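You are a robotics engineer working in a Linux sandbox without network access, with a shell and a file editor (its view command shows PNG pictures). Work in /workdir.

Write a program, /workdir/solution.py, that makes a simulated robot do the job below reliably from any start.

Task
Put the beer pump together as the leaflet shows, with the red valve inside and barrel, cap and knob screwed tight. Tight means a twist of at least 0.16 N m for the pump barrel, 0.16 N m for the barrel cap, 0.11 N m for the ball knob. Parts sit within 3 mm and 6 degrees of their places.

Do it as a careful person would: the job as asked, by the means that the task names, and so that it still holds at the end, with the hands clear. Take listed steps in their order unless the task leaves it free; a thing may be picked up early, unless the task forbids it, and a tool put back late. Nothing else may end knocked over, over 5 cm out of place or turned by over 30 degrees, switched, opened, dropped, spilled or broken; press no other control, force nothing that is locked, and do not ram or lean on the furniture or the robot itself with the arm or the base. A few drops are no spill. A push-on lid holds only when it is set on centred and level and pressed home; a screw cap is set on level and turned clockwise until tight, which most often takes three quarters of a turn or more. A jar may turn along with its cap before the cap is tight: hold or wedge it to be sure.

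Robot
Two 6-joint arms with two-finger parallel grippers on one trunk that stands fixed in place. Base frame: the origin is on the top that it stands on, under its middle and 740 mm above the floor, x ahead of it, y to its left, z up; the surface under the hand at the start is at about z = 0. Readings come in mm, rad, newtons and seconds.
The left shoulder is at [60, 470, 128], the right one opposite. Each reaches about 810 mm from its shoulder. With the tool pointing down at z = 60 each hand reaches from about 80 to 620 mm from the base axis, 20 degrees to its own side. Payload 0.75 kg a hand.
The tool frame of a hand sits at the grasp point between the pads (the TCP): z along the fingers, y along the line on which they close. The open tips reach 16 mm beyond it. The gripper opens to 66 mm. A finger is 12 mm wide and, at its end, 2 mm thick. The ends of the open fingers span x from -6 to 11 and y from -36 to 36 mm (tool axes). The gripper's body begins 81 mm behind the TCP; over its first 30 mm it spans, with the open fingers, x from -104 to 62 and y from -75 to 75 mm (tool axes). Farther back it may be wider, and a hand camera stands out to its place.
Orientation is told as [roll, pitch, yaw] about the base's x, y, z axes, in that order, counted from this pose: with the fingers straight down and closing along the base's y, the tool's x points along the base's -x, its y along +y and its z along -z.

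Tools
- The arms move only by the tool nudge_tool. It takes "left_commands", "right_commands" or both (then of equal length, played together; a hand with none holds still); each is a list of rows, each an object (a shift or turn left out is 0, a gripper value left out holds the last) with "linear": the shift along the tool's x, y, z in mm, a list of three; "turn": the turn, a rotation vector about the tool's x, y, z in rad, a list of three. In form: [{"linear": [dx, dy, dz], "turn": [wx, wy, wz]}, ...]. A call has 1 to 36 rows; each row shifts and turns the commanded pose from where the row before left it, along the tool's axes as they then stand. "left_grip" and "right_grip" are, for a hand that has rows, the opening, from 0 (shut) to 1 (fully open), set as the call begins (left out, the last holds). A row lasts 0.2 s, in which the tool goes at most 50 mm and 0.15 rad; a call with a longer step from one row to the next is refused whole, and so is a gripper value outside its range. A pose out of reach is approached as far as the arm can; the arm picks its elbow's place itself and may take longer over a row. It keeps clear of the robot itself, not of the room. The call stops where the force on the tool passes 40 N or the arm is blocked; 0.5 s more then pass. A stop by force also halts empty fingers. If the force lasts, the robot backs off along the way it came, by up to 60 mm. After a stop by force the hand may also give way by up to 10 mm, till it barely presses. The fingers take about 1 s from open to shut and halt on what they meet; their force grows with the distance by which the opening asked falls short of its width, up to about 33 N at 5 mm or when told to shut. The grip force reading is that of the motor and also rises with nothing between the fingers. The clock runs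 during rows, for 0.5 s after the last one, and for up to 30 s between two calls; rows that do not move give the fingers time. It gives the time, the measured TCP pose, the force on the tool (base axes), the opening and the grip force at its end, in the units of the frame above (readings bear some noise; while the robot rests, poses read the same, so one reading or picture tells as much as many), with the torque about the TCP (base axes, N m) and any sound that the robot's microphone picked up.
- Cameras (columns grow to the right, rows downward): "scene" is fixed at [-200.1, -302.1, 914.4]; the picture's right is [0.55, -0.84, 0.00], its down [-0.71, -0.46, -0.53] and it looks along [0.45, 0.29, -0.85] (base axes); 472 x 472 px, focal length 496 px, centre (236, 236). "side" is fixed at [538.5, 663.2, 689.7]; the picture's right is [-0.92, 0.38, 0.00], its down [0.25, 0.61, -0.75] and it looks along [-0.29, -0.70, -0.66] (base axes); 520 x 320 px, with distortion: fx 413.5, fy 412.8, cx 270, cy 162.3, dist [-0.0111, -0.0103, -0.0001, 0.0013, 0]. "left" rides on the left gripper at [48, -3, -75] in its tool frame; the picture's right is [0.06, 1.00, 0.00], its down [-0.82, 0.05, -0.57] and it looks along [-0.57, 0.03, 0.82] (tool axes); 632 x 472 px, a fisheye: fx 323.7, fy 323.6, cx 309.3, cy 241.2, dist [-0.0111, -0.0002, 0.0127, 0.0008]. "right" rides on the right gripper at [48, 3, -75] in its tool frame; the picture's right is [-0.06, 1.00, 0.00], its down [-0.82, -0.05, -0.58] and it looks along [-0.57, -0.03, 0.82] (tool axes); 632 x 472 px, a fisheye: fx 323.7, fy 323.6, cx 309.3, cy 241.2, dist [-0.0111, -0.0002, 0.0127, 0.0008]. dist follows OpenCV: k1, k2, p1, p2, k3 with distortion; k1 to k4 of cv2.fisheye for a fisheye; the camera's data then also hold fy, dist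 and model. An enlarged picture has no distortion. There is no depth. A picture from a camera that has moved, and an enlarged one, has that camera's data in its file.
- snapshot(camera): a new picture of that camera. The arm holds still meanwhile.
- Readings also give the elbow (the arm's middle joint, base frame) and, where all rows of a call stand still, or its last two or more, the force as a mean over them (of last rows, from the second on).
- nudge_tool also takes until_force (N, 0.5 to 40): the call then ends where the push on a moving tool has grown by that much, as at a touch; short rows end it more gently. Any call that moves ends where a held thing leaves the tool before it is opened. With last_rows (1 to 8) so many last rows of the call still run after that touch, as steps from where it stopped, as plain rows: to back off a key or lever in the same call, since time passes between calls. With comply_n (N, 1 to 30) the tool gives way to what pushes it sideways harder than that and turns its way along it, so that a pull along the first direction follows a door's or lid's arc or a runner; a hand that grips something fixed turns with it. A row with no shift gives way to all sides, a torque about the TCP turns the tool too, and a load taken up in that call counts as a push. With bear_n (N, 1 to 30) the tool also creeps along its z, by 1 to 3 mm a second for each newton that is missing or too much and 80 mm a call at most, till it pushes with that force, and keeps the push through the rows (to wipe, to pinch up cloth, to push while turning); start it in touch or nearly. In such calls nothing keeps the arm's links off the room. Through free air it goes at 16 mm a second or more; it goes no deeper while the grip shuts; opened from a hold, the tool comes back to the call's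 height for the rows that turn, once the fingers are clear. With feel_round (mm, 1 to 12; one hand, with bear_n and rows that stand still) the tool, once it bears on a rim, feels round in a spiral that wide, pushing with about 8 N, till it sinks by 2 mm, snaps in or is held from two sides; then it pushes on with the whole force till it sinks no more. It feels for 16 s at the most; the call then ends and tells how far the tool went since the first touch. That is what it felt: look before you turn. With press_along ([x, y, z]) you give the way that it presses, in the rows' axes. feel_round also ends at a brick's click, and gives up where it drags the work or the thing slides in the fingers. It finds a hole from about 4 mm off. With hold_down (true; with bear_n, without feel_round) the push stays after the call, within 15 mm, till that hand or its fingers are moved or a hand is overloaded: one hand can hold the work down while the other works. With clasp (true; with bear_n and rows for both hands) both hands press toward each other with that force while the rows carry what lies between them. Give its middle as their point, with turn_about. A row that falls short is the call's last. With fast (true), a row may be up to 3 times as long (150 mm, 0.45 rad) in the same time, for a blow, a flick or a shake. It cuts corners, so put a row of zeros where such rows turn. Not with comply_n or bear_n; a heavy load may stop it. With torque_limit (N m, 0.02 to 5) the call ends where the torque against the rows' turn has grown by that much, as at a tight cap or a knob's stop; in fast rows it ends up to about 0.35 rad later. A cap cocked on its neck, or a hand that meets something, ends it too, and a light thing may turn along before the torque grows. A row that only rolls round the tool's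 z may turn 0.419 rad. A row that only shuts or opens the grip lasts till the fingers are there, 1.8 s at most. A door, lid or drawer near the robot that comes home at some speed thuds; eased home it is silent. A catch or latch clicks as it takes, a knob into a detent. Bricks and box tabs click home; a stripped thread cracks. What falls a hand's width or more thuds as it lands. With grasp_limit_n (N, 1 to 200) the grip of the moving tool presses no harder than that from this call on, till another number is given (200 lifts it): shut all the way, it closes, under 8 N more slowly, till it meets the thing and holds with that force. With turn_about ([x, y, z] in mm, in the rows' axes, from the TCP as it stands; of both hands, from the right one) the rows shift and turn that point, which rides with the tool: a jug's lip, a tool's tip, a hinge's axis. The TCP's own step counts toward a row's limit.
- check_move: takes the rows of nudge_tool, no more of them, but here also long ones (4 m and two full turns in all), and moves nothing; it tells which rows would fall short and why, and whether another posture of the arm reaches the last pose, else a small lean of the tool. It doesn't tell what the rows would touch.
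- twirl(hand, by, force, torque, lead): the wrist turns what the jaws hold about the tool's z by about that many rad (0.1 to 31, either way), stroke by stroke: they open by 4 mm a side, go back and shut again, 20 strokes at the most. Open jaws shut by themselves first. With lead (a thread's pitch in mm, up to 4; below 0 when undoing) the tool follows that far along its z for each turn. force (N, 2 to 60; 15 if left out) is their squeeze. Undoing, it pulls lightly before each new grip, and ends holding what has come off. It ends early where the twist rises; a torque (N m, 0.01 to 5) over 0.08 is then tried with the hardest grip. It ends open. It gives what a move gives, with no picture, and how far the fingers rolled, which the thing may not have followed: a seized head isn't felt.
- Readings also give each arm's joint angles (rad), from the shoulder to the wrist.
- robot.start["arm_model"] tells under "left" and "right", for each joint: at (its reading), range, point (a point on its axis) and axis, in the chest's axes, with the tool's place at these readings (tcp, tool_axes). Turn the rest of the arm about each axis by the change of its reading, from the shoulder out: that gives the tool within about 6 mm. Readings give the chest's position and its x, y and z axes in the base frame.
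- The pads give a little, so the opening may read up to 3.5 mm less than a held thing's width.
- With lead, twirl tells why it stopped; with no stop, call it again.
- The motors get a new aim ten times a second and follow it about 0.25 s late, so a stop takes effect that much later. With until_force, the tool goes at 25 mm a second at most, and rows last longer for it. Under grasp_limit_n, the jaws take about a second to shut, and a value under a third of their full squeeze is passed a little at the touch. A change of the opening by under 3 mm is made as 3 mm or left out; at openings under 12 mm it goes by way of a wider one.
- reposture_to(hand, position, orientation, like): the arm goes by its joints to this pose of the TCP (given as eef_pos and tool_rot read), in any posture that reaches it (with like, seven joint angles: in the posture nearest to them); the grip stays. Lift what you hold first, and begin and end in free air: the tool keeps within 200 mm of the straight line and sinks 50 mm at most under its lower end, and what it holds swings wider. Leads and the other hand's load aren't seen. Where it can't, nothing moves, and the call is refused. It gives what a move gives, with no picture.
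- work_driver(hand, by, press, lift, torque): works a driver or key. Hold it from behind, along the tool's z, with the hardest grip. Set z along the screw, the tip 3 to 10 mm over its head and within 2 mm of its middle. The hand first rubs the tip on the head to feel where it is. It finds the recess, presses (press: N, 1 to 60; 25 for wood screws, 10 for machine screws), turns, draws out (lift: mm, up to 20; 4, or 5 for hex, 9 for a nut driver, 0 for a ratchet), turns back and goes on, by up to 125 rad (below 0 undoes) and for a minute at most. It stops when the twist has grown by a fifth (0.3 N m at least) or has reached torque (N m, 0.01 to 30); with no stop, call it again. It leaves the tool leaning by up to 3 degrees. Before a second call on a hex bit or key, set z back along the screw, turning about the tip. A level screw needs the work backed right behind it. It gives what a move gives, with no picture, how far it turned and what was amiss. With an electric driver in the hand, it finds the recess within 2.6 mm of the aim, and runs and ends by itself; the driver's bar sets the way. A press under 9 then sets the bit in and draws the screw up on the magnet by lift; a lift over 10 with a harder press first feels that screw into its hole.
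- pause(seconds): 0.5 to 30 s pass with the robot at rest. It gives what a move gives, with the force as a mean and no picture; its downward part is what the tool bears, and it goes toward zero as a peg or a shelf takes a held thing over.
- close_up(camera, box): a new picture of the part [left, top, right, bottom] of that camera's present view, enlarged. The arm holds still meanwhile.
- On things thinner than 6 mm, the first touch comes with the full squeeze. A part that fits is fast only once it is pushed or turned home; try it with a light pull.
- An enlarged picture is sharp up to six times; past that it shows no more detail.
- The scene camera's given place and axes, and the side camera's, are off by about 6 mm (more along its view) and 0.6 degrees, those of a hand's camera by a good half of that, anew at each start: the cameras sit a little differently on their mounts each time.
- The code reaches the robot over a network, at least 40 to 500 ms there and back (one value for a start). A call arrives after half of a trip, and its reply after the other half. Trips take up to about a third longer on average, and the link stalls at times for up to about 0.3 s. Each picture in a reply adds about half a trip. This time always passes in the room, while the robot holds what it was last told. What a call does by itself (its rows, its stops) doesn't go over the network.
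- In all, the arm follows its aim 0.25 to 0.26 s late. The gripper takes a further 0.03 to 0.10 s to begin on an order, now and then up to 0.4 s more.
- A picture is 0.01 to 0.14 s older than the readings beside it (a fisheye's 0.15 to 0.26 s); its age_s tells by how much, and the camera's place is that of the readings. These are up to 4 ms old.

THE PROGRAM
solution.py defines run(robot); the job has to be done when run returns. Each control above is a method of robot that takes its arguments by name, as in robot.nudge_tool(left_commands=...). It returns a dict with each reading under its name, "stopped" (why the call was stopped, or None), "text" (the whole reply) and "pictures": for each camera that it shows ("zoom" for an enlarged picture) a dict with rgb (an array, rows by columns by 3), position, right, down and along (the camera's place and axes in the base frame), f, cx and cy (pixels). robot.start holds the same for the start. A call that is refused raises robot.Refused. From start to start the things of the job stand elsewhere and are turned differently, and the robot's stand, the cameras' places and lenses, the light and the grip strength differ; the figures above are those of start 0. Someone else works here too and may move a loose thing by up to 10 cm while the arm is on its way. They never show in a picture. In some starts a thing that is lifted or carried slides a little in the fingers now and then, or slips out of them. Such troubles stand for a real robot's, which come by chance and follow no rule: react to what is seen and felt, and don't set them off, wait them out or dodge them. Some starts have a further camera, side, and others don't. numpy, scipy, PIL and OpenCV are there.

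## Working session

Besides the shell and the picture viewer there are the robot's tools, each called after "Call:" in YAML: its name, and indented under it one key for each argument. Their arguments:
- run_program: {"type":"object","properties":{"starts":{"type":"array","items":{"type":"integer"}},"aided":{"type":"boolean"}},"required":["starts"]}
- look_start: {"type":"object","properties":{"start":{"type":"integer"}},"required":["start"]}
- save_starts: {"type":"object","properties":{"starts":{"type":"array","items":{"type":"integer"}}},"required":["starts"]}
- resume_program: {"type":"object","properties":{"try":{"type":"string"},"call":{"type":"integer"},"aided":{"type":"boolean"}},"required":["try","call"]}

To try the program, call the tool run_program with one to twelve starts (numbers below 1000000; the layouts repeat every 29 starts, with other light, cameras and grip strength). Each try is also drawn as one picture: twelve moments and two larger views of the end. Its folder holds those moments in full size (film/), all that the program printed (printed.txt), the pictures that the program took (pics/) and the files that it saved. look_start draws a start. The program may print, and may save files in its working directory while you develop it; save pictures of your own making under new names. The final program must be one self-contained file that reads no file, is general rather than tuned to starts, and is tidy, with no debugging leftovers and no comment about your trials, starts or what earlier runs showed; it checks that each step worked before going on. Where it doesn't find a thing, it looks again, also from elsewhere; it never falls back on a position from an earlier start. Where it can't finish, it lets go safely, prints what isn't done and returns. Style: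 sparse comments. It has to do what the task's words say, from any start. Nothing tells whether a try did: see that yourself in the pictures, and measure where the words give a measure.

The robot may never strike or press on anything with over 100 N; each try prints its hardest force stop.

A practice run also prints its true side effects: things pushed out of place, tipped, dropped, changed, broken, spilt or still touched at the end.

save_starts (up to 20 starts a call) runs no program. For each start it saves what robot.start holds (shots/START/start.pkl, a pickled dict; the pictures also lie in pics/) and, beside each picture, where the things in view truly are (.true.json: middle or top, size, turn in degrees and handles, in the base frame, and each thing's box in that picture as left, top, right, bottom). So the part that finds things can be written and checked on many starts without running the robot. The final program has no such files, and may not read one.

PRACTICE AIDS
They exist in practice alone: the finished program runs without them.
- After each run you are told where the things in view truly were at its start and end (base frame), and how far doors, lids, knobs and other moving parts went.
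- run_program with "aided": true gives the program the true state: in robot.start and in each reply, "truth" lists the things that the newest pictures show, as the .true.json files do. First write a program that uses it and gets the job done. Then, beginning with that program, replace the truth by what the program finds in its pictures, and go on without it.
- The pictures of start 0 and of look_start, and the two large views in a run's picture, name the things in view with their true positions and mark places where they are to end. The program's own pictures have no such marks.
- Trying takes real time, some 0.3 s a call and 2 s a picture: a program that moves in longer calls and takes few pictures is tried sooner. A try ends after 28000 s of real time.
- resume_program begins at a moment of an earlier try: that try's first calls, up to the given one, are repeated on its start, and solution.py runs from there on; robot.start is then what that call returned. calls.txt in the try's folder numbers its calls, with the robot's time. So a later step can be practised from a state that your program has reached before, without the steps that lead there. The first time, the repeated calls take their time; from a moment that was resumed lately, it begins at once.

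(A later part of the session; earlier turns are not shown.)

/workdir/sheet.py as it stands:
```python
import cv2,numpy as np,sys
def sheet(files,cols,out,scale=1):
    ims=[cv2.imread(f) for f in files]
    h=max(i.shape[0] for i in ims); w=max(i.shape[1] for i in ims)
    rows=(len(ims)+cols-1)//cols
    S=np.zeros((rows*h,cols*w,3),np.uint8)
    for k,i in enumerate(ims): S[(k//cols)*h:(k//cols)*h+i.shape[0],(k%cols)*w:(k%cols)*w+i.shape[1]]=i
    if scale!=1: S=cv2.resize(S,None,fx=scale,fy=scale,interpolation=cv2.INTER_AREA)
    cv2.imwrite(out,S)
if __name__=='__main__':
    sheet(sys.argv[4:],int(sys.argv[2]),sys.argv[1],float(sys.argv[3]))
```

```bash
cd /workdir; ls -R runs/003_start0 | head -70; head -c 5000 runs/003_start0/printed.txt; cat runs/003_start0/calls.txt | head -5; cd runs/003_start0/pics; python3 /workdir/sheet.py /workdir/v/a.png 3 1 $(ls *zoom*.png | head -6);  python3 /workdir/sheet.py /workdir/v/b.png 3 1 $(ls *zoom*.png | tail -12)
```

```text
runs/003_start0:
calls.txt
film
film.png
pics
printed.txt
solution.py

runs/003_start0/film:
00_0s.png
01_0s.png
02_0s.png
03_0s.png
04_0s.png
05_0s.png
06_3s.png
07_3s.png
08_3s.png
09_3s.png
10_3s.png
11_3s.png

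runs/003_start0/pics:
000_left.json
000_left.png
000_right.json
000_right.png
000_scene.json
000_scene.png
000_side.json
000_side.png
001_zoom.json
001_zoom.png
002_zoom.json
002_zoom.png
003_zoom.json
003_zoom.png
004_zoom.json
004_zoom.png
005_zoom.json
005_zoom.png
006_zoom.json
006_zoom.png
007_zoom.json
007_zoom.png
008_zoom.json
008_zoom.png
009_zoom.json
009_zoom.png
010_zoom.json
010_zoom.png
011_zoom.json
011_zoom.png
012_zoom.json
012_zoom.png
013_zoom.json
013_zoom.png
014_zoom.json
014_zoom.png
015_zoom.json
015_zoom.png
016_zoom.json
016_zoom.png
017_zoom.json
017_zoom.png
018_zoom.json
018_zoom.png
['Refused', 'start']
[{'name': 'check valve', 'centre': [416.0, 99.0, 12.0], 'size': [21.0, 21.0, 23.0], 'yaw': 15.0, 'tilt': 0, 'foot_top_z': [0.0, 23.0]}, {'name': 'pump plunger', 'centre': [447.0, 149.0, 88.0], 'size': [31.0, 31.0, 176.0], 'yaw': 139.0, 'tilt': 0, 'foot_top_z': [0.0, 176.0]}, {'name': 'pump barrel', 'centre': [433.0, -95.0, 21.0], 'size': [44.0, 44.0, 130.0], 'yaw': -46.0, 'tilt': 92, 'foot_top_z': [-3.0, 45.0]}, {'name': 'barrel cap', 'centre': [92.0, -149.0, 12.0], 'size': [48.0, 48.0, 23.0], 'yaw': -48.0, 'tilt': 0, 'foot_top_z': [0.0, 23.0]}, {'name': 'ball knob', 'centre': [155.0, 29.0, 17.0], 'size': [35.0, 35.0, 45.0], 'yaw': -99.0, 'tilt': 78, 'foot_top_z': [-5.0, 38.0]}, {'name': 'beer pump body', 'centre': [293.0, 50.0, 42.0], 'size': [136.0, 102.0, 84.0], 'yaw': -90.0, 'tilt': 0, 'foot_top_z': [0.0, 84.0]}, {'name': 'drying block', 'centre': [315.0, 295.0, 9.0], 'size': [150.0, 56.0, 18.0], 'yaw': -90.0, 'tilt': 0, 'foot_top_z': [0.0, 18.0]}, {'name': 'leaflet', 'centre': [634.0, 70.0, 133.0], 'size': [420.0, 193.0, 265.0], 'yaw': -94.0, 'tilt': 0, 'foot_top_z': [0.0, 265.0]}]
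left [60, 250, 240, 385] (632, 632, 3) {'position': array([276.1, 139.2, 339.4]), 'right': array([-0.0549,  0.9983,  0.0164]), 'down': array([0.8249, 0.0361, 0.5641]), 'along': array([ 0.5627,  0.0445, -0.8255]), 'f': 739.8, 'cx': 792.8, 'cy': 76.9, 'age_s': 0.172} None
left [220, 250, 400, 385] (632, 632, 3) {'position': array([276.3, 138.6, 339.4]), 'right': array([-0.0548,  0.9984,  0.014 ]), 'down': array([0.8241, 0.0374, 0.5653]), 'along': array([ 0.5638,  0.0425, -0.8248]), 'f': 1027.3, 'cx': 313.3, 'cy': 49.1, 'age_s': 0.176} None
left [60, 337, 240, 472] (632, 632, 3) {'position': array([276.3, 138.5, 339.3]), 'right': array([-0.0547,  0.9984,  0.0129]), 'down': array([0.8238, 0.0379, 0.5656]), 'along': array([ 0.5642,  0.0416, -0.8246]), 'f': 609.2, 'cx': 768.4, 'cy': -134.7, 'age_s': 0.17} None
left [220, 337, 400, 472] (632, 632, 3) {'position': array([276.4, 138.4, 339.3]), 'right': array([-0.0547,  0.9984,  0.0125]), 'down': array([0.8236, 0.0381, 0.5658]), 'along': array([ 0.5644,  0.0412, -0.8244]), 'f': 900.5, 'cx': 313.2, 'cy': -227.3, 'age_s': 0.164} None
right [290, 250, 470, 385] (632, 632, 3) {'position': array([ 283.2, -116.5,  310.1]), 'right': array([ 0.0531,  0.9985, -0.014 ]), 'down': array([ 0.824 , -0.036 ,  0.5654]), 'along': array([ 0.5641, -0.0416, -0.8246]), 'f': 967.6, 'cx': 62.1, 'cy': 47.6, 'age_s': 0.228} None
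right [290, 337, 470, 472] (632, 632, 3) {'position': array([ 283.2, -116.5,  310.1]), 'right': array([ 0.0531,  0.9985, -0.014 ]), 'down': array([ 0.8241, -0.036 ,  0.5654]), 'along': array([ 0.564 , -0.0416, -0.8246]), 'f': 840.5, 'cx': 61.1, 'cy': -222.5, 'age_s': 0.255} None
left [120, 10, 280, 130] (632, 632, 3) {'position': array([276.4, 138.4, 339.3]), 'right': array([-0.0547,  0.9984,  0.0124]), 'down': array([0.8237, 0.0382, 0.5658]), 'along': array([ 0.5644,  0.0412, -0.8244]), 'f': 848.6, 'cx': 712.2, 'cy': 903.5, 'age_s': 0.168} None
right [405, 10, 565, 130] (632, 632, 3) {'position': array([ 283.1, -116.5,  310.1]), 'right': array([ 0.0531,  0.9985, -0.0141]), 'down': array([ 0.8241, -0.0359,  0.5654]), 'along': array([ 0.564 , -0.0417, -0.8247]), 'f': 632.3, 'cx': -201.6, 'cy': 809.8, 'age_s': 0.256} None
right [270, 135, 420, 250] (632, 632, 3) {'position': array([ 283.1, -116.5,  310. ]), 'right': array([ 0.0531,  0.9985, -0.0141]), 'down': array([ 0.8241, -0.0359,  0.5654]), 'along': array([ 0.564 , -0.0417, -0.8247]), 'f': 1268.7, 'cx': 160.8, 'cy': 523.9, 'age_s': 0.249} None
left [230, 160, 330, 235] (632, 632, 3) {'position': array([276.4, 138.5, 339.2]), 'right': array([-0.0547,  0.9984,  0.0125]), 'down': array([0.8237, 0.0381, 0.5657]), 'along': array([ 0.5643,  0.0413, -0.8245]), 'f': 1964.7, 'cx': 502.8, 'cy': 592.3, 'age_s': 0.162} None
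scene [195, 185, 265, 255] (472, 472, 3) {'position': array([-200.1, -302.1,  914.4]), 'right': array([ 0.5456, -0.8381,  0.    ]), 'down': array([-0.7101, -0.4623, -0.5311]), 'along': array([ 0.4451,  0.2898, -0.8473]), 'f': 3344.9, 'cx': 276.5, 'cy': 343.9, 'age_s': 0.063} None
scene [165, 245, 225, 305] (472, 472, 3) {'position': array([-200.1, -302.1,  914.4]), 'right': array([ 0.5456, -0.8381,  0.    ]), 'down': array([-0.7101, -0.4623, -0.5311]), 'along': array([ 0.4451,  0.2898, -0.8473]), 'f': 3902.4, 'cx': 558.5, 'cy': -70.8, 'age_s': 0.08} None
scene [222, 315, 282, 375] (472, 472, 3) {'position': array([-200.1, -302.1,  914.4]), 'right': array([ 0.5456, -0.8381,  0.    ]), 'down': array([-0.7101, -0.4623, -0.5311]), 'along': array([ 0.4451,  0.2898, -0.8473]), 'f': 3902.4, 'cx': 110.1, 'cy': -621.5, 'age_s': 0.087} None
scene [275, 170, 355, 250] (472, 472, 3) {'position': array([-200.1, -302.1,  914.4]), 'right': array([ 0.5456, -0.8381,  0.    ]), 'down': array([-0.7101, -0.4623, -0.5311]), 'along': array([ 0.4451,  0.2898, -0.8473]), 'f': 2926.8, 'cx': -230.1, 'cy': 389.4, 'age_s': 0.048} 1 0.1 s close_up
2 0.3 s close_up
3 0.5 s close_up
4 0.6 s close_up
5 0.8 s close_up
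```

View /workdir/v/a.png

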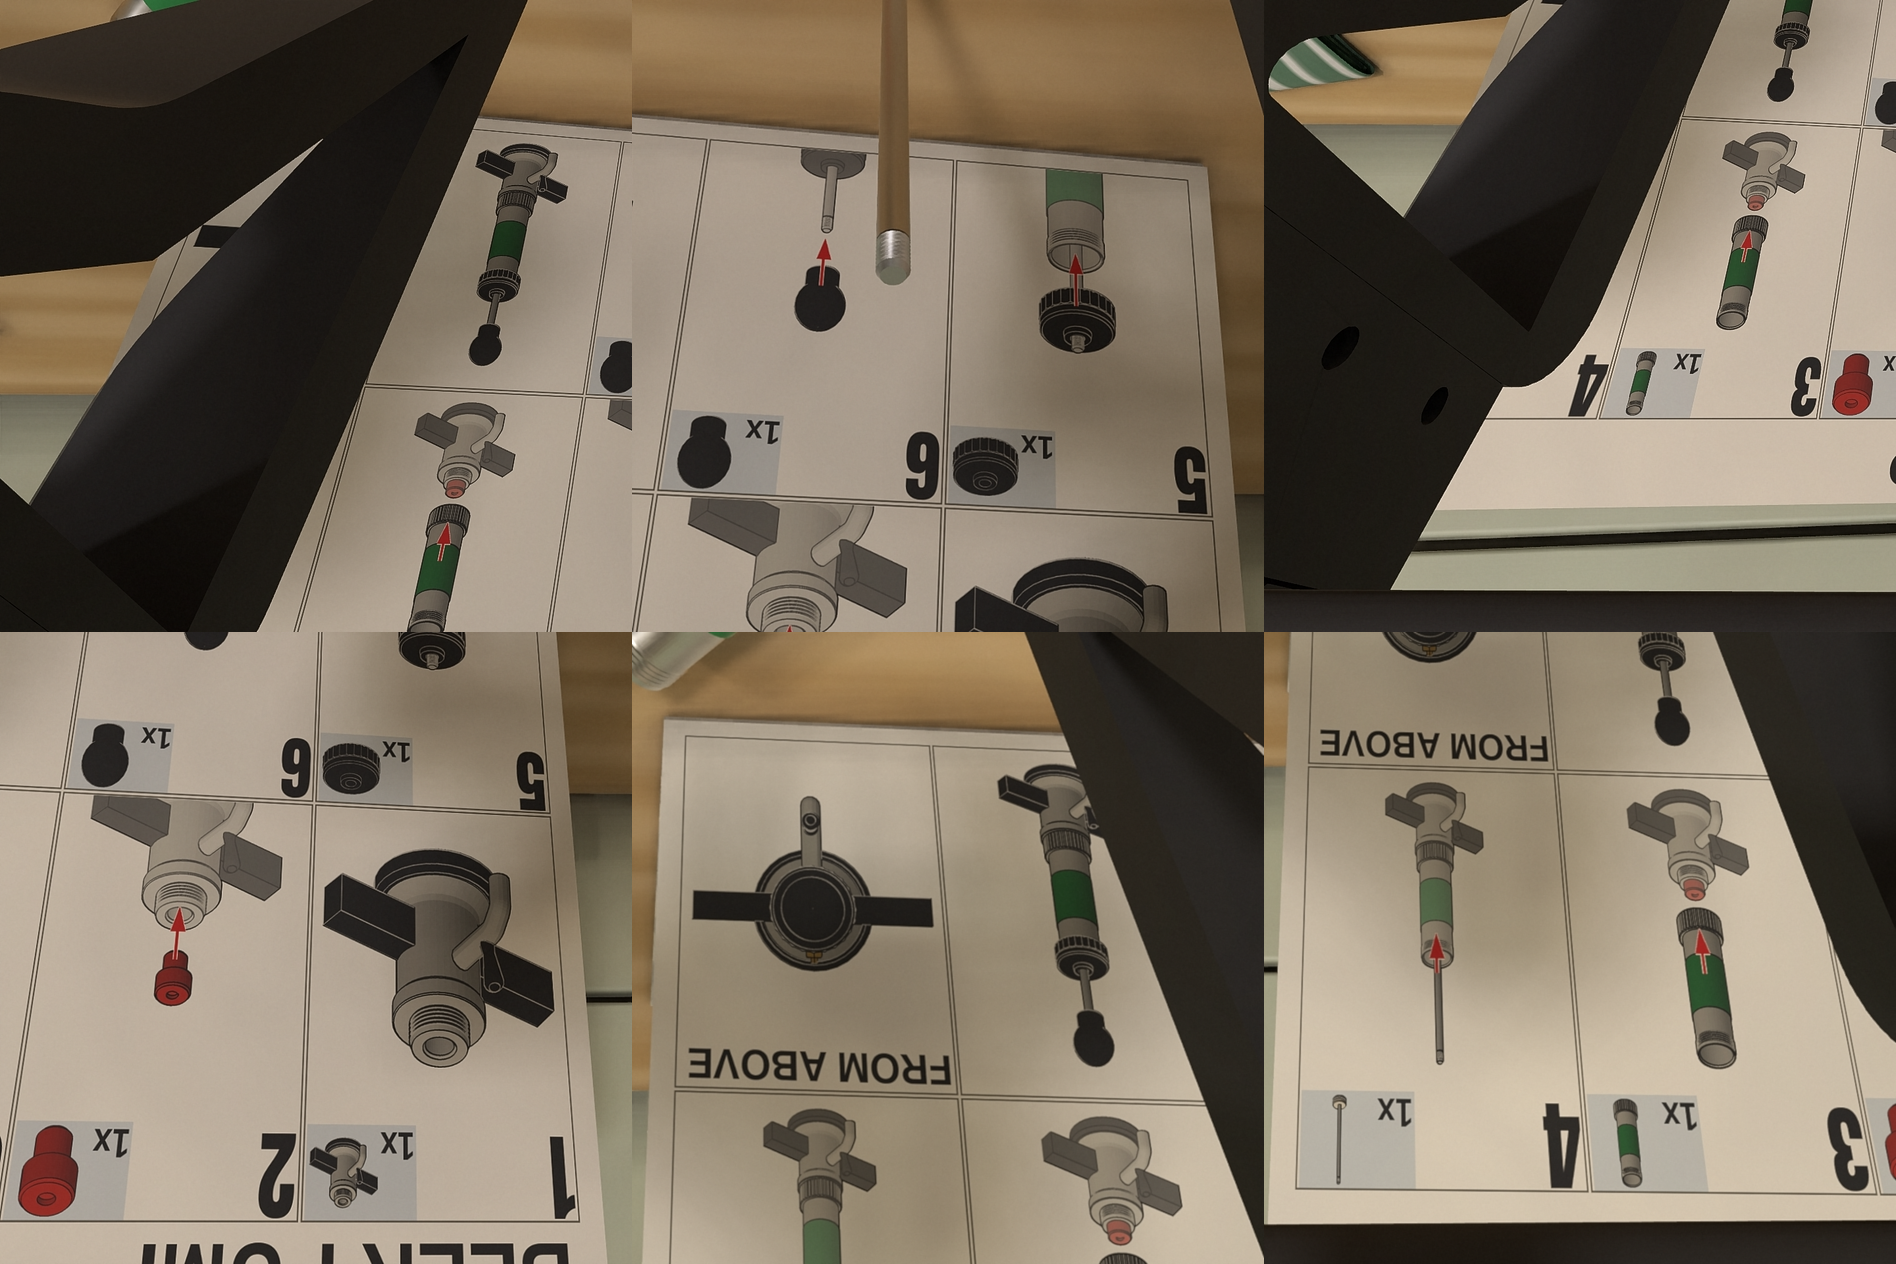

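View /workdir/v/b.png

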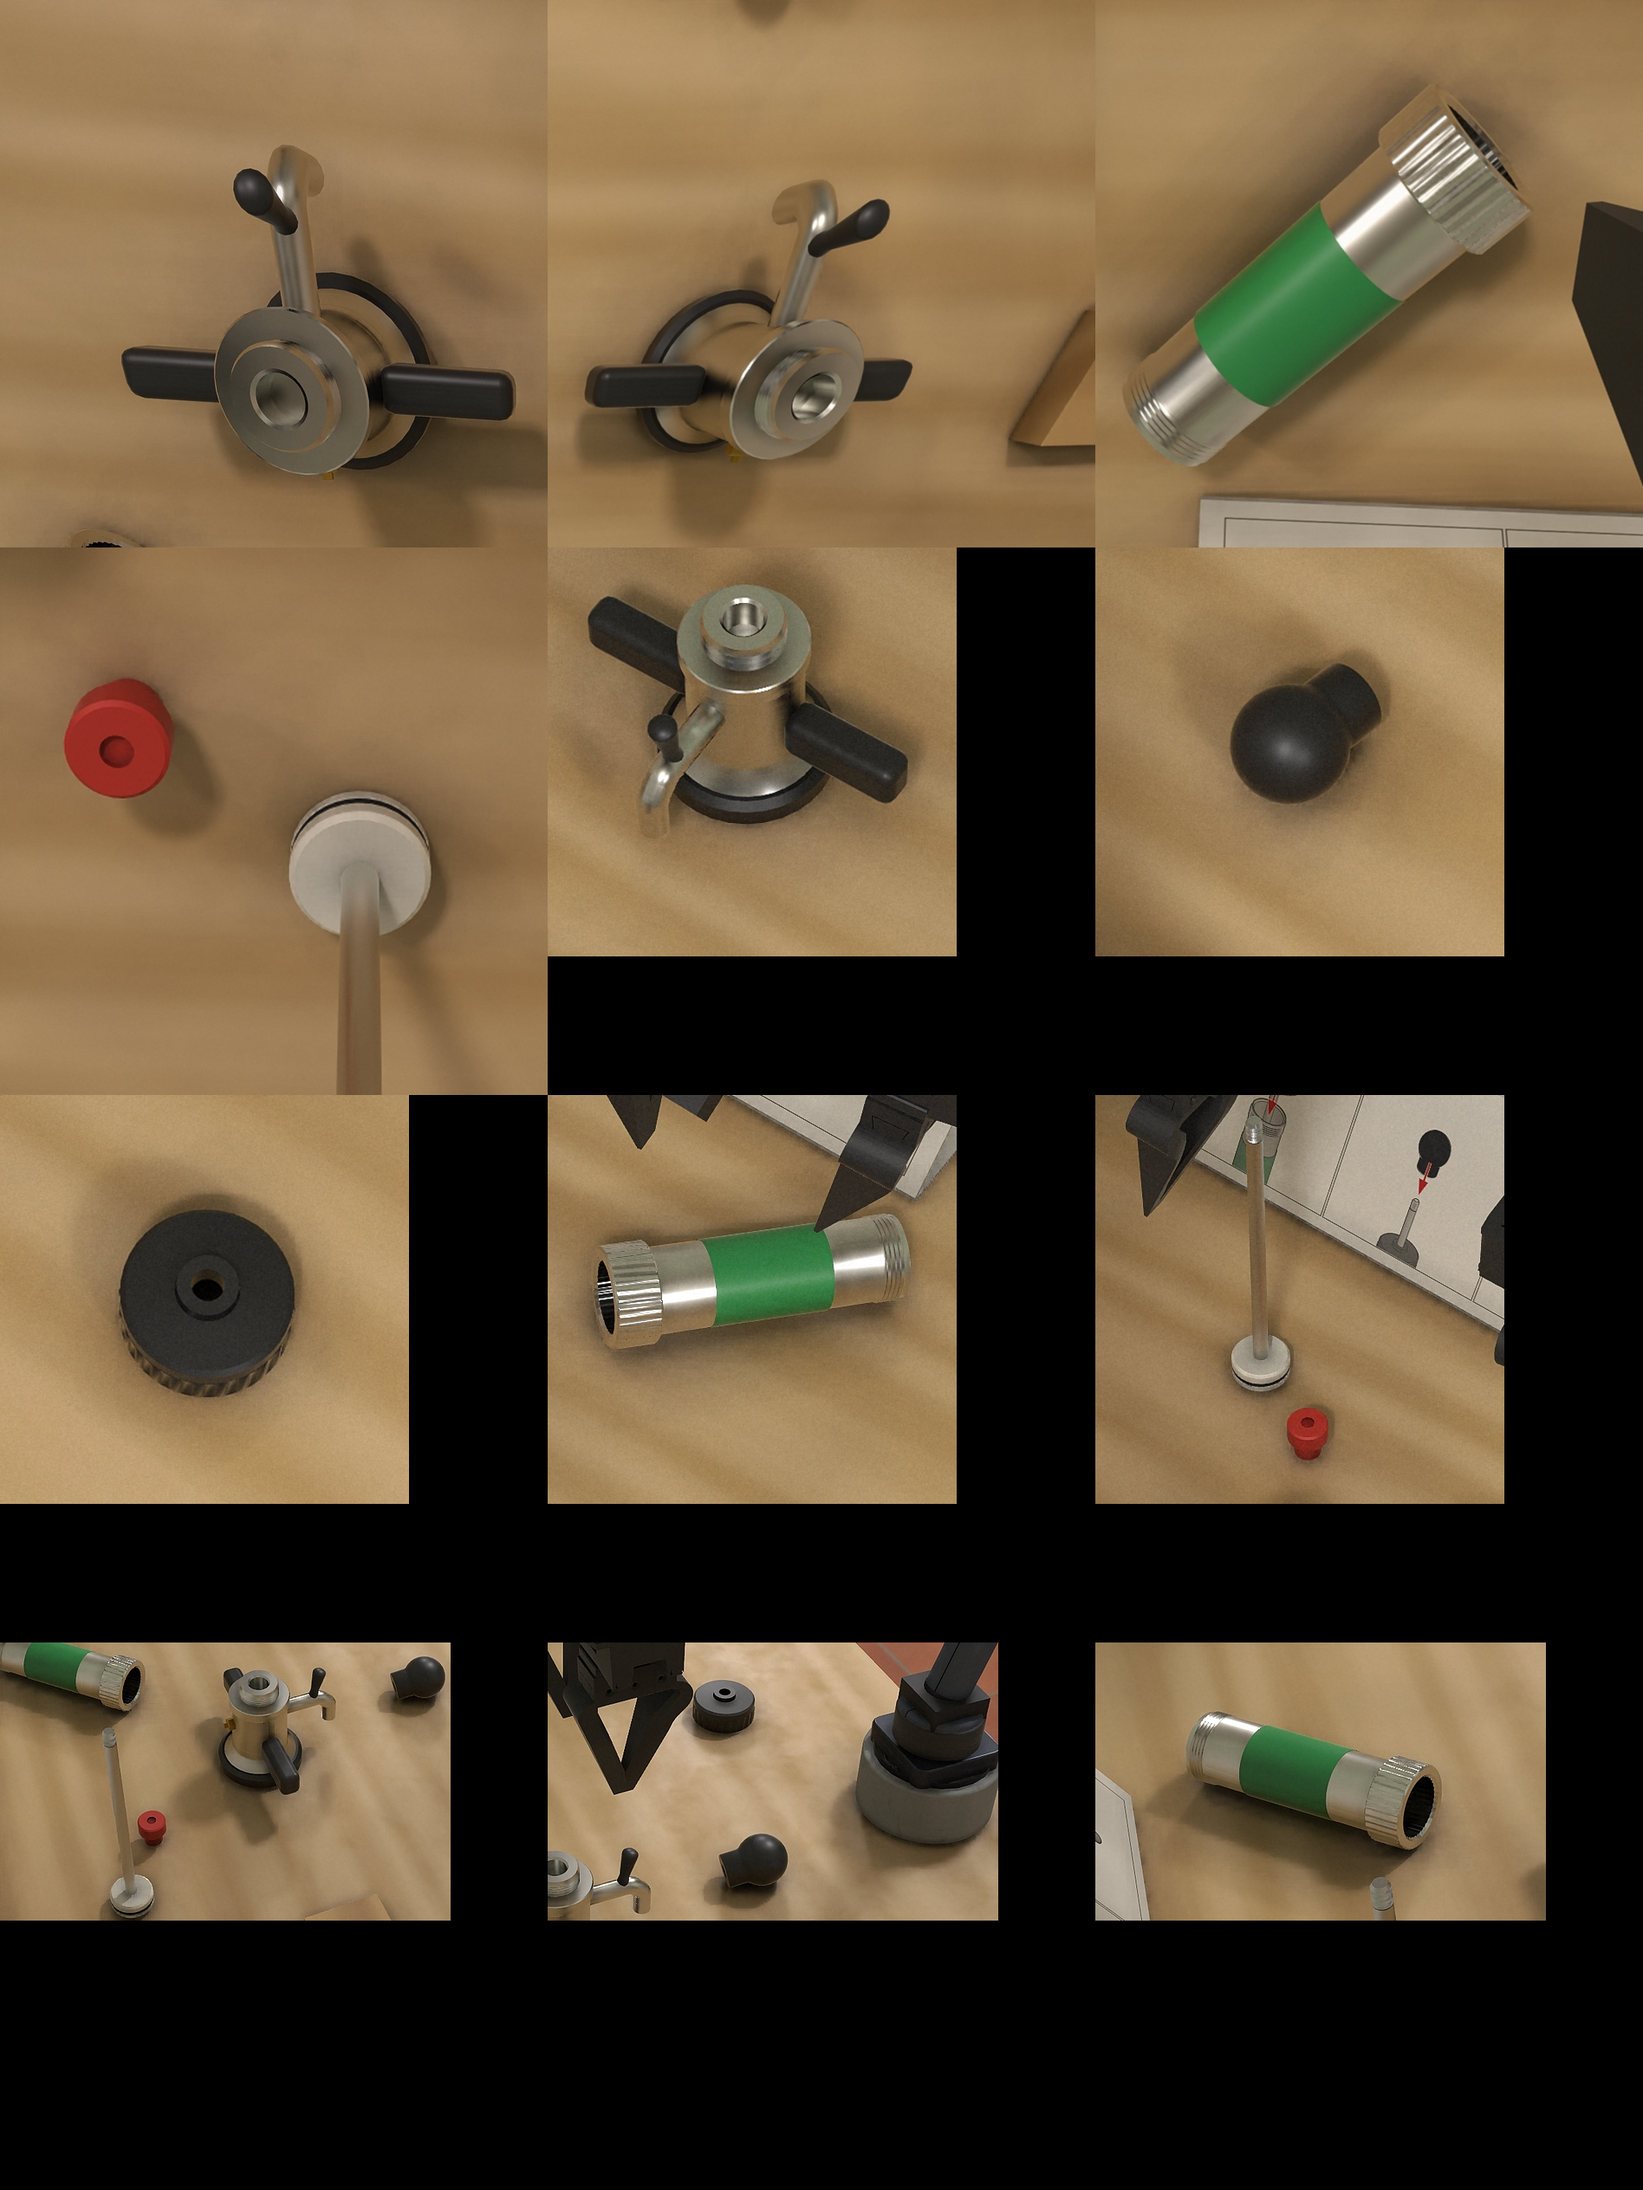

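```bash
cd /workdir; cat > solution.py <<'E'
import numpy as np, cv2, time, os
def show(tag,r):
    print(tag, r.get('clock'), 'R',r.get('right_eef_pos'), r.get('right_tool_rot'), r.get('right_ft_force'), r.get('right_grip_width'),'L',r.get('left_eef_pos'), list(r.get('pictures',{})), r['stopped'])
def run(robot):
    print(os.getcwd(), os.listdir('.'), os.cpu_count())
    show('start',robot.start)
    t=time.time()
    r=robot.pause(seconds=1); show('pause',r); print(time.time()-t); print(r['text'])
    t=time.time()
    r=robot.nudge_tool(right_commands=[{}]); show('null',r); print(time.time()-t); print(r['text'])
    for k in range(3):
        r=robot.nudge_tool(right_commands=[{}]); show('null',r)
    for k in range(4):
        r=robot.nudge_tool(right_commands=[{'linear':[1,0,0]}]); show('x+1',r)
    for k in range(4):
        r=robot.nudge_tool(right_commands=[{'linear':[0,-1,0]}]); show('y-1',r)
    for k in range(4):
        r=robot.nudge_tool(right_commands=[{'linear':[0,0,1]}]); show('z+1',r)
    r=robot.nudge_tool(right_commands=[{'linear':[0,-25,0]}]*4); show('y-100',r)
    r=robot.pause(seconds=1); show('pause',r)
    r=robot.nudge_tool(right_commands=[{'linear':[0,0,25]}]*4); show('z+100',r)
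    r=robot.pause(seconds=1); show('pause',r)
    r=robot.nudge_tool(right_commands=[{'linear':[0,0,-25]}]*4); show('z-100',r)
    r=robot.pause(seconds=1); show('pause',r)
    r=robot.nudge_tool(right_commands=[{'linear':[0,25,0]}]*4); show('y+100',r)
    r=robot.pause(seconds=1); show('pause',r)
    t=time.time()
    r=robot.check_move(right_commands=[{'linear':[0,0,-50]}]*4); print(r); print(time.time()-t)
    t=time.time()
    r=robot.snapshot(camera='right'); print(r['text'], r.keys()); print(time.time()-t)
    r=robot.nudge_tool(right_commands=[{}]*6,right_grip=0); show('shut',r)
    r=robot.snapshot(camera='right')
    r=robot.nudge_tool(right_commands=[{}]*6,right_grip=0.5); show('half',r)
    r=robot.snapshot(camera='right')
    r=robot.twirl(hand='right',by=3.0,lead=2); show('twirl',r); print(r['text'])
E
```

```text
(no output)
```

Call:
run_program:
  starts: [0]

```text
start 0: the program ran to its end; ended at 35 s after 32 calls; force stops 0; side effects: none; picture: runs/004_start0/film.png
truly, at the start (base frame, mm): check valve middle [416.0, 99.0, 12.0], turned 15.0 degrees; pump plunger middle [447.0, 149.0, 88.0], turned 139.0 degrees; pump barrel middle [433.0, -95.0, 21.0], turned -46.0 degrees; barrel cap middle [92.0, -149.0, 12.0], turned -48.0 degrees; ball knob middle [155.0, 29.0, 17.0], turned -99.0 degrees; beer pump body middle [293.0, 50.0, 42.0], turned -90.0 degrees; drying block middle [315.0, 295.0, 9.0], turned -90.0 degrees; leaflet middle [634.0, 70.0, 133.0], turned -94.0 degrees
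truly, at the end (base frame, mm): check valve middle [416.0, 99.0, 12.0], turned 15.0 degrees; pump plunger middle [447.0, 149.0, 88.0], turned 139.0 degrees; pump barrel middle [433.0, -95.0, 21.0], turned -46.0 degrees; barrel cap middle [92.0, -149.0, 12.0], turned -48.0 degrees; ball knob middle [155.0, 29.0, 17.0], turned -99.0 degrees; beer pump body middle [293.0, 50.0, 42.0], turned -90.0 degrees; drying block middle [315.0, 295.0, 9.0], turned -90.0 degrees; leaflet middle [634.0, 70.0, 133.0], turned -94.0 degrees
[] None
pause 17.5 R [326.9, -223.8, 231.1] [-0.016, 0.017, 0.005] [3.0, 2.6, 2.4] 66.1 L [324.0, 142.6, 264.2] [] None
z+100 18.9 R [325.6, -225.5, 139.0] [-0.004, 0.003, 0.005] [0.5, 0.6, 0.7] 66.1 L [324.0, 142.6, 264.2] [] None
pause 20.5 R [325.7, -225.7, 138.5] [-0.004, 0.003, 0.005] [0.7, 0.4, 1.8] 66.1 L [324.0, 142.7, 264.2] [] None
z-100 21.9 R [325.7, -225.0, 226.2] [-0.023, 0.026, 0.005] [-0.7, 0.7, -3.3] 66.1 L [324.0, 142.7, 264.2] [] None
pause 23.5 R [325.2, -225.0, 227.3] [-0.023, 0.026, 0.005] [0.7, 0.6, -1.8] 66.1 L [323.9, 142.7, 264.2] [] None
y+100 24.9 R [326.0, -127.8, 232.0] [-0.016, 0.012, 0.007] [-2.6, -4.6, -2.8] 66.1 L [323.9, 142.7, 264.2] [] None
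pause 26.5 R [326.4, -127.1, 232.5] [-0.016, 0.011, 0.007] [-2.6, -3.8, -2.9] 66.1 L [323.9, 142.7, 264.3] [] None
{'stopped': None, 'text': 'right hand would fall short: row 3, 4 (row 3: joint 5 at its end (1 is at the shoulder); short by 47.0 mm and 0.0 rad; no clear posture reaches the last pose from here)', 'right hand would fall short': 'row 3, 4 (row 3: joint 5 at its end (1 is at the shoulder); short by 47.0 mm and 0.0 rad; no clear posture reaches the last pose from here)', 'pictures': {}}
0.2636113166809082
taken dict_keys(['stopped', 'text', 'taken', 'pictures'])
1.6190307140350342
shut 29.3 R [327.0, -125.9, 232.3] [-0.014, 0.011, 0.007] [1.1, -0.2, 0.6] 0.0 L [323.9, 142.7, 264.3] [] None
half 31.7 R [326.7, -126.0, 232.4] [-0.016, 0.012, 0.007] [-1.7, -2.6, -0.6] 32.9 L [323.9, 142.7, 264.3] [] None
twirl 35.1 R [327.1, -125.0, 232.5] [-0.01, 0.01, 0.007] [1.0, 0.6, 1.4] 0.7 L [323.9, 142.8, 264.3] [] the jaws are shut, and hold nothing
clock: 35.1
left_eef_pos: [323.9, 142.8, 264.3]
left_tool_rot: [0.012, 0.012, -0.005]
left_ft_force: [0.7, 0.6, -0.5]
left_mean force: [0.03, -0.09, 0.09]
left_wrist_torque: [0.01, -0.02, 0.02]
left_grip_width: 66.1
left_gripper_force: 0.0
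left_joint angles: [0.892, 0.243, 0.0, 1.131, 0.002, 1.787, 0.887]
left_elbow: [142.0, 368.9, 404.9]
right_eef_pos: [327.1, -125.0, 232.5]
right_tool_rot: [-0.01, 0.01, 0.007]
right_ft_force: [1.0, 0.6, 1.4]
right_mean force: [0.65, 0.63, 1.05]
right_wrist_torque: [-0.05, 0.03, 0.0]
right_grip_width: 0.7
right_gripper_force: 0.0
right_joint angles: [0.911, 0.283, 0.0, 1.178, 0.002, 1.696, 0.904]
right_elbow: [146.1, -359.0, 399.1]
chest position: [-0.1, 0.0, 128.2]
chest axes: [[1.0, 0.0, 0.0], [0.0, 1.0, 0.0], [0.0, 0.0, 1.0]]
fingers rolled: 0.0
strokes: 0
stopped: the jaws are shut, and hold nothing
```

```bash
cd /workdir; grep -v '^left_\|^chest' runs/004_start0/printed.txt | head -70; ls runs/004_start0/pics
```

```text
/workdir/runs/004_start0 ['.link', 'solution.py', 'printed.txt', 'pics'] 2
start 0.0 R [330.2, -121.2, 235.0] [-0.018, 0.014, 0.005] [1.4, 0.1, -0.8] 66.1 L [323.6, 143.1, 264.7] ['scene', 'right', 'left', 'side'] None
pause 1.7 R [331.0, -120.5, 235.0] [-0.014, 0.011, 0.007] [2.4, 2.8, 1.6] 66.1 L [324.1, 142.3, 264.4] [] None
1.1402573585510254
clock: 1.7
right_eef_pos: [331.0, -120.5, 235.0]
right_tool_rot: [-0.014, 0.011, 0.007]
right_ft_force: [2.4, 2.8, 1.6]
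right_mean force: [2.15, 2.87, 1.97]
right_wrist_torque: [-0.04, 0.03, 0.0]
right_grip_width: 66.1
right_gripper_force: 0.2
right_joint angles: [0.911, 0.311, 0.0, 1.129, 0.0, 1.719, 0.904]
right_elbow: [150.9, -353.0, 395.9]
null 2.5 R [331.0, -120.5, 235.0] [-0.014, 0.011, 0.007] [2.2, 2.8, 2.3] 66.1 L [324.1, 142.3, 264.3] [] None
0.8073062896728516
clock: 2.5
right_eef_pos: [331.0, -120.5, 235.0]
right_tool_rot: [-0.014, 0.011, 0.007]
right_ft_force: [2.2, 2.8, 2.3]
right_mean force: [2.09, 2.8, 1.57]
right_wrist_torque: [-0.07, 0.04, 0.01]
right_grip_width: 66.1
right_gripper_force: 0.2
right_joint angles: [0.911, 0.311, 0.0, 1.129, 0.0, 1.719, 0.904]
right_elbow: [150.9, -353.0, 395.9]
right joints allow a turn about the tool's z of: [2.094, -3.84]
null 3.3 R [330.9, -120.6, 234.9] [-0.014, 0.011, 0.007] [2.4, 3.0, 1.2] 66.1 L [324.1, 142.4, 264.2] [] None
null 4.1 R [330.9, -120.6, 234.9] [-0.014, 0.011, 0.007] [2.3, 2.7, 2.6] 66.1 L [324.1, 142.4, 264.2] [] None
null 4.9 R [330.9, -120.6, 234.8] [-0.014, 0.011, 0.007] [2.3, 2.0, 1.0] 66.1 L [324.1, 142.4, 264.1] [] None
x+1 5.7 R [330.9, -120.7, 234.8] [-0.014, 0.011, 0.007] [1.3, 2.1, 1.2] 66.1 L [324.1, 142.5, 264.1] [] None
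x+1 6.5 R [330.8, -120.7, 234.7] [-0.014, 0.011, 0.007] [2.9, 3.0, 2.2] 66.1 L [324.0, 142.5, 264.1] [] None
x+1 7.3 R [329.8, -120.8, 233.8] [-0.017, 0.014, 0.005] [3.6, 3.7, 2.4] 66.1 L [324.0, 142.5, 264.1] [] None
x+1 8.1 R [329.0, -120.5, 232.7] [-0.019, 0.014, 0.005] [3.6, 5.0, 2.3] 66.1 L [324.0, 142.5, 264.1] [] None
y-1 8.9 R [328.5, -120.8, 231.1] [-0.021, 0.017, 0.005] [3.9, 4.5, 1.9] 66.1 L [324.0, 142.5, 264.1] [] None
y-1 9.7 R [328.4, -120.9, 231.1] [-0.021, 0.017, 0.005] [4.4, 4.3, 1.5] 66.1 L [324.0, 142.5, 264.1] [] None
y-1 10.5 R [327.8, -121.8, 230.8] [-0.024, 0.017, 0.005] [3.5, 5.1, 2.6] 66.1 L [324.0, 142.5, 264.1] [] None
y-1 11.3 R [327.1, -122.9, 229.9] [-0.025, 0.019, 0.005] [4.4, 5.8, 3.1] 66.1 L [324.0, 142.6, 264.1] [] None
z+1 12.1 R [327.0, -123.0, 229.9] [-0.025, 0.019, 0.005] [4.1, 5.7, 2.4] 66.1 L [324.0, 142.6, 264.1] [] None
z+1 12.9 R [327.0, -122.7, 229.4] [-0.023, 0.018, 0.005] [3.4, 5.3, 2.8] 66.1 L [324.0, 142.6, 264.1] [] None
z+1 13.7 R [326.7, -123.1, 228.3] [-0.024, 0.019, 0.005] [4.0, 6.2, 3.1] 66.1 L [324.0, 142.6, 264.2] [] None
z+1 14.5 R [326.8, -123.0, 227.8] [-0.023, 0.018, 0.005] [3.4, 5.4, 2.2] 66.1 L [324.0, 142.6, 264.2] [] None
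y-100 15.9 R [327.4, -223.3, 231.3] [-0.016, 0.017, 0.003] [2.8, 3.7, 1.7] 66.1 L [324.0, 142.6, 264.2] [] None
pause 17.5 R [326.9, -223.8, 231.1] [-0.016, 0.017, 0.005] [3.0, 2.6, 2.4] 66.1 L [324.0, 142.6, 264.2] [] None
z+100 18.9 R [325.6, -225.5, 139.0] [-0.004, 0.003, 0.005] [0.5, 0.6, 0.7] 66.1 L [324.0, 142.6, 264.2] [] None
pause 20.5 R [325.7, -225.7, 138.5] [-0.004, 0.003, 0.005] [0.7, 0.4, 1.8] 66.1 L [324.0, 142.7, 264.2] [] None
z-100 21.9 R [325.7, -225.0, 226.2] [-0.023, 0.026, 0.005] [-0.7, 0.7, -3.3] 66.1 L [324.0, 142.7, 264.2] [] None
pause 23.5 R [325.2, -225.0, 227.3] [-0.023, 0.026, 0.005] [0.7, 0.6, -1.8] 66.1 L [323.9, 142.7, 264.2] [] None
y+100 24.9 R [326.0, -127.8, 232.0] [-0.016, 0.012, 0.007] [-2.6, -4.6, -2.8] 66.1 L [323.9, 142.7, 264.2] [] None
pause 26.5 R [326.4, -127.1, 232.5] [-0.016, 0.011, 0.007] [-2.6, -3.8, -2.9] 66.1 L [323.9, 142.7, 264.3] [] None
{'stopped': None, 'text': 'right hand would fall short: row 3, 4 (row 3: joint 5 at its end (1 is at the shoulder); short by 47.0 mm and 0.0 rad; no clear posture reaches the last pose from here)', 'right hand would fall short': 'row 3, 4 (row 3: joint 5 at its end (1 is at the shoulder); short by 47.0 mm and 0.0 rad; no clear posture reaches the last pose from here)', 'pictures': {}}
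0.2636113166809082
taken dict_keys(['stopped', 'text', 'taken', 'pictures'])
1.6190307140350342
shut 29.3 R [327.0, -125.9, 232.3] [-0.014, 0.011, 0.007] [1.1, -0.2, 0.6] 0.0 L [323.9, 142.7, 264.3] [] None
half 31.7 R [326.7, -126.0, 232.4] [-0.016, 0.012, 0.007] [-1.7, -2.6, -0.6] 32.9 L [323.9, 142.7, 264.3] [] None
twirl 35.1 R [327.1, -125.0, 232.5] [-0.01, 0.01, 0.007] [1.0, 0.6, 1.4] 0.7 L [323.9, 142.8, 264.3] [] the jaws are shut, and hold nothing
clock: 35.1
right_eef_pos: [327.1, -125.0, 232.5]
right_tool_rot: [-0.01, 0.01, 0.007]
right_ft_force: [1.0, 0.6, 1.4]
right_mean force: [0.65, 0.63, 1.05]
right_wrist_torque: [-0.05, 0.03, 0.0]
right_grip_width: 0.7
right_gripper_force: 0.0
right_joint angles: [0.911, 0.283, 0.0, 1.178, 0.002, 1.696, 0.904]
right_elbow: [146.1, -359.0, 399.1]
fingers rolled: 0.0
strokes: 0
stopped: the jaws are shut, and hold nothing
000_left.json
000_left.png
000_right.json
000_right.png
000_scene.json
000_scene.png
000_side.json
000_side.png
031_right.json
031_right.png
034_right.json
034_right.png
036_right.json
036_right.png
```

```bash
mkdir -p /workdir/src /workdir/exp; cd /workdir; cat > src/a_kin.py <<'E'
"""Assembles the beer pump: valve, barrel, plunger, cap and knob, in the leaflet's order."""
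import cv2
import numpy as np
from scipy import ndimage
from scipy.spatial.transform import Rotation

UP = np.array([0.0, 0.0, 1.0])
DOWNWARD = np.diag([-1.0, 1.0, -1.0])
SIDE = {"left": 1.0, "right": -1.0}
UPPER, FORE, HAND, CRANK = 305.85, 300.0, 199.7, 0.1958
Q_LOW = np.array([-3.05, -1.81, 0.04, -3.05, -1.83, -3.05])
Q_HIGH = np.array([3.05, 1.22, 3.10, 3.05, 2.19, 3.05])


def vec(*a):
    return np.array(a, float)


def norm(v):
    return float(np.linalg.norm(v))


def unit(v):
    v = np.asarray(v, float)
    return v / (np.linalg.norm(v, axis=-1, keepdims=True) + 1e-12)


def rot(v):
    return cv2.Rodrigues(np.asarray(v, float))[0]


def rotvec(R):
    return Rotation.from_matrix(R).as_rotvec()


def heading(a):
    return vec(np.cos(a), np.sin(a), 0.0)


def wrap(a):
    return (a + np.pi) % (2 * np.pi) - np.pi


def swing(a, b):
    """The smallest rotation that takes direction a to direction b."""
    a, b = unit(a), unit(b)
    c = np.cross(a, b)
    if norm(c) < 1e-9 and a @ b < 0:
        return rot(np.pi * unit(np.cross(a, vec(0.6, 0.8, 0.0) if abs(a[2]) > 0.5 else UP)))
    return rot(unit(c) * np.arctan2(norm(c), a @ b))


def angle(a, b):
    return float(np.arccos(np.clip(unit(a) @ unit(b), -1, 1)))


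class Pose:
    def __init__(self, p=(0, 0, 0), R=None):
        self.p = np.array(p, float)
        self.R = np.eye(3) if R is None else np.array(R, float)

    def __matmul__(self, o):
        return Pose(self.p + self.R @ o.p, self.R @ o.R)

    def __call__(self, x):
        return np.asarray(x, float) @ self.R.T + self.p

    def inv(self):
        return Pose(-self.R.T @ self.p, self.R.T)

    def moved(self, d):
        return Pose(self.p + d, self.R)

    @property
    def z(self):
        return self.R[:, 2]


def tool_axes(yaw, lean=0.0):
    """Fingers down, camera toward yaw + pi; lean tips the fingers away from the camera's side."""
    return rot(UP * yaw) @ rot([0, -lean, 0]) @ DOWNWARD


def shoulder(hand):
    return vec(60.0, 470.0 * SIDE[hand], 128.0)


def forward(hand, q):
    """The tool's pose, and the places of elbow and wrist, at these joint angles."""
    s = -SIDE[hand]
    R = rot([0, 0, s * q[0]])
    elbow = shoulder(hand) + UPPER * (R @ vec(np.sin(q[1] + CRANK), 0, np.cos(q[1] + CRANK)))
    R = R @ rot([0, q[1] + q[2], 0])
    wrist = elbow + FORE * R[:, 2]
    R = R @ rot([0, 0, s * q[3]]) @ rot([0, q[4], 0]) @ rot([0, 0, s * q[5]])
    return Pose(wrist + HAND * R[:, 2], R), elbow, wrist


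def inverse(hand, pose, margin=0.06):
    """The elbow-up postures that reach a pose and keep that margin from the joints' ends."""
    s = -SIDE[hand]
    w = pose.p - HAND * pose.z - shoulder(hand)
    d = norm(w)
    if not 150 < d < UPPER + FORE - 40 * margin - 0.1:
        return []
    head = np.arctan2(w[1], w[0])
    dip = np.arctan2(norm(w[:2]), w[2])
    a = dip - np.arccos((UPPER ** 2 + d * d - FORE ** 2) / (2 * UPPER * d))
    b = dip + np.arccos((FORE ** 2 + d * d - UPPER ** 2) / (2 * FORE * d))
    M = (rot([0, 0, head]) @ rot([0, b, 0])).T @ pose.R
    found = []
    for f in (1, -1):
        q = vec(s * head, a - CRANK, b - a + CRANK, s * np.arctan2(f * M[1, 2], f * M[0, 2]),
                f * np.arccos(np.clip(M[2, 2], -1, 1)), s * np.arctan2(f * M[2, 1], -f * M[2, 0]))
        if np.all(q > Q_LOW + margin) and np.all(q < Q_HIGH - margin):
            found.append(q)
    return found

E
cat > /tmp/t.py <<'E'
exec(open('/workdir/src/a_kin.py').read())
import pickle
for i in range(0,29,4):
    s=pickle.load(open(f'/workdir/shots/{i}/start.pkl','rb'))
    for h in SIDE:
        q=np.delete(s[h+'_joint angles'],2)
        P,e,w=forward(h,q)
        Rr=Rotation.from_euler('xyz',s[h+'_tool_rot']).as_matrix()@DOWNWARD
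        T=Pose(s[h+'_eef_pos'],Rr)
        c=s['pictures'][h]
        C=T.inv()@Pose(c['position'],np.c_[c['right'],c['down'],c['along']])
        print(i,h,np.round(P.p-s[h+'_eef_pos'],1),np.round(rotvec(P.R@Rr.T),4),np.round(e-s[h+'_elbow'],1),np.round(inverse(h,P)[0]-q,4).max(), np.round(C.p,2),np.round(rotvec(C.R),4),c['f'],c['cx'],c['cy'],c['dist'],c['rgb'].shape)
E
python3 /tmp/t.py
```

```text
0 left [ 0.1 -0.   0.3] [0.     0.0003 0.0011] [-0.4 -0.  -0. ] 0.0 [ 48.37  -3.07 -74.18] [-0.4892 -0.4592  1.4591] 323.7 309.3 241.2 [-0.0111 -0.0002  0.0127  0.0008] (472, 632, 3)
0 right [ 0.4 -0.  -0.1] [ 0.0004 -0.0001  0.0019] [-0.2  0.4  0.4] 0.0 [ 48.13   3.29 -74.8 ] [-0.4693 -0.4961  1.5738] 323.7 309.3 241.2 [-0.0111 -0.0002  0.0127  0.0008] (472, 632, 3)
4 left [-0.4  0.  -0.2] [ 0.0014  0.0022 -0.0013] [ 0.4  0.  -0.5] -0.0 [ 48.62  -2.87 -74.39] [-0.4915 -0.4603  1.4613] 323.7 309.3 241.2 [-0.0111 -0.0002  0.0127  0.0008] (472, 632, 3)
4 right [ 0.   0.  -0.2] [-0.0013 -0.0004  0.0008] [ 0.2 -0.2 -0.4] 0.0 [ 48.34   3.67 -74.27] [-0.4701 -0.4984  1.5749] 323.7 309.3 241.2 [-0.0111 -0.0002  0.0127  0.0008] (472, 632, 3)
8 left [-0.  -0.2  0. ] [-0.0007  0.0007 -0.001 ] [ 0.6  0.4 -0.1] 0.0 [ 48.53  -2.93 -74.48] [-0.4911 -0.4621  1.459 ] 323.7 309.3 241.2 [-0.0111 -0.0002  0.0127  0.0008] (472, 632, 3)
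8 right [0.2 0.2 0.1] [0.0001 0.0009 0.0016] [-0.   0.1 -0.6] -0.0 [ 47.81   3.55 -74.61] [-0.4692 -0.4989  1.5733] 323.7 309.3 241.2 [-0.0111 -0.0002  0.0127  0.0008] (472, 632, 3)
12 left [-0.1 -0.  -0.4] [ 0.0005  0.0007 -0.0019] [-0.1 -0.4 -0.6] 0.0 [ 48.43  -2.72 -74.39] [-0.4893 -0.4633  1.4599] 323.7 309.3 241.2 [-0.0111 -0.0002  0.0127  0.0008] (472, 632, 3)
12 right [-0.4  0.6 -0.2] [0.0004 0.0019 0.0034] [0.1 0.2 0. ] 0.0 [ 47.78   3.4  -74.39] [-0.4679 -0.4968  1.5734] 323.7 309.3 241.2 [-0.0111 -0.0002  0.0127  0.0008] (472, 632, 3)
16 left [-0.5  0.2  0. ] [ 0.0006  0.0009 -0.0006] [-0.7 -0.1 -0.2] 0.0 [ 47.96  -3.42 -74.41] [-0.4905 -0.4613  1.4596] 323.7 309.3 241.2 [-0.0111 -0.0002  0.0127  0.0008] (472, 632, 3)
16 right [-0.3 -0.4 -0.1] [-0.0021  0.0008  0.0019] [-0.2 -0.   0.2] 0.0 [ 48.33   2.44 -74.68] [-0.4692 -0.4981  1.5743] 323.7 309.3 241.2 [-0.0111 -0.0002  0.0127  0.0008] (472, 632, 3)
20 left [-0.2 -0.4  0.2] [0.0002 0.0011 0.0001] [-0.  -0.4 -0.4] -0.0 [ 47.42  -2.81 -74.51] [-0.4891 -0.4613  1.4593] 323.7 309.3 241.2 [-0.0111 -0.0002  0.0127  0.0008] (472, 632, 3)
20 right [ 0.1  0.4 -0.1] [-0.0014  0.001   0.0013] [0.1 0.1 0.2] -0.0 [ 47.37   2.6  -74.7 ] [-0.4668 -0.4993  1.5744] 323.7 309.3 241.2 [-0.0111 -0.0002  0.0127  0.0008] (472, 632, 3)
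24 left [-0.3  0.2 -0.2] [0.0015 0.0003 0.0001] [-0.3  0.4  0.2] -0.0 [ 47.82  -2.37 -74.19] [-0.491  -0.4614  1.4607] 323.7 309.3 241.2 [-0.0111 -0.0002  0.0127  0.0008] (472, 632, 3)
24 right [ 0.1 -0.3  0.1] [-0.0006  0.0011 -0.0011] [ 0.4 -0.4  0.6] -0.0 [ 47.19   2.87 -74.69] [-0.4673 -0.4977  1.5774] 323.7 309.3 241.2 [-0.0111 -0.0002  0.0127  0.0008] (472, 632, 3)
28 left [0.1 0.4 0.1] [ 0.0011 -0.0005  0.0001] [0.  0.4 0.6] -0.0 [ 47.36  -3.11 -74.32] [-0.4928 -0.4611  1.4597] 323.7 309.3 241.2 [-0.0111 -0.0002  0.0127  0.0008] (472, 632, 3)
28 right [ 0.2 -0.1  0.3] [-0.      0.0007  0.0003] [0.2 0.1 0.2] 0.0 [ 46.35   2.46 -72.18] [-0.4698 -0.4975  1.5747] 323.7 309.3 241.2 [-0.0111 -0.0002  0.0127  0.0008] (472, 632, 3)
```

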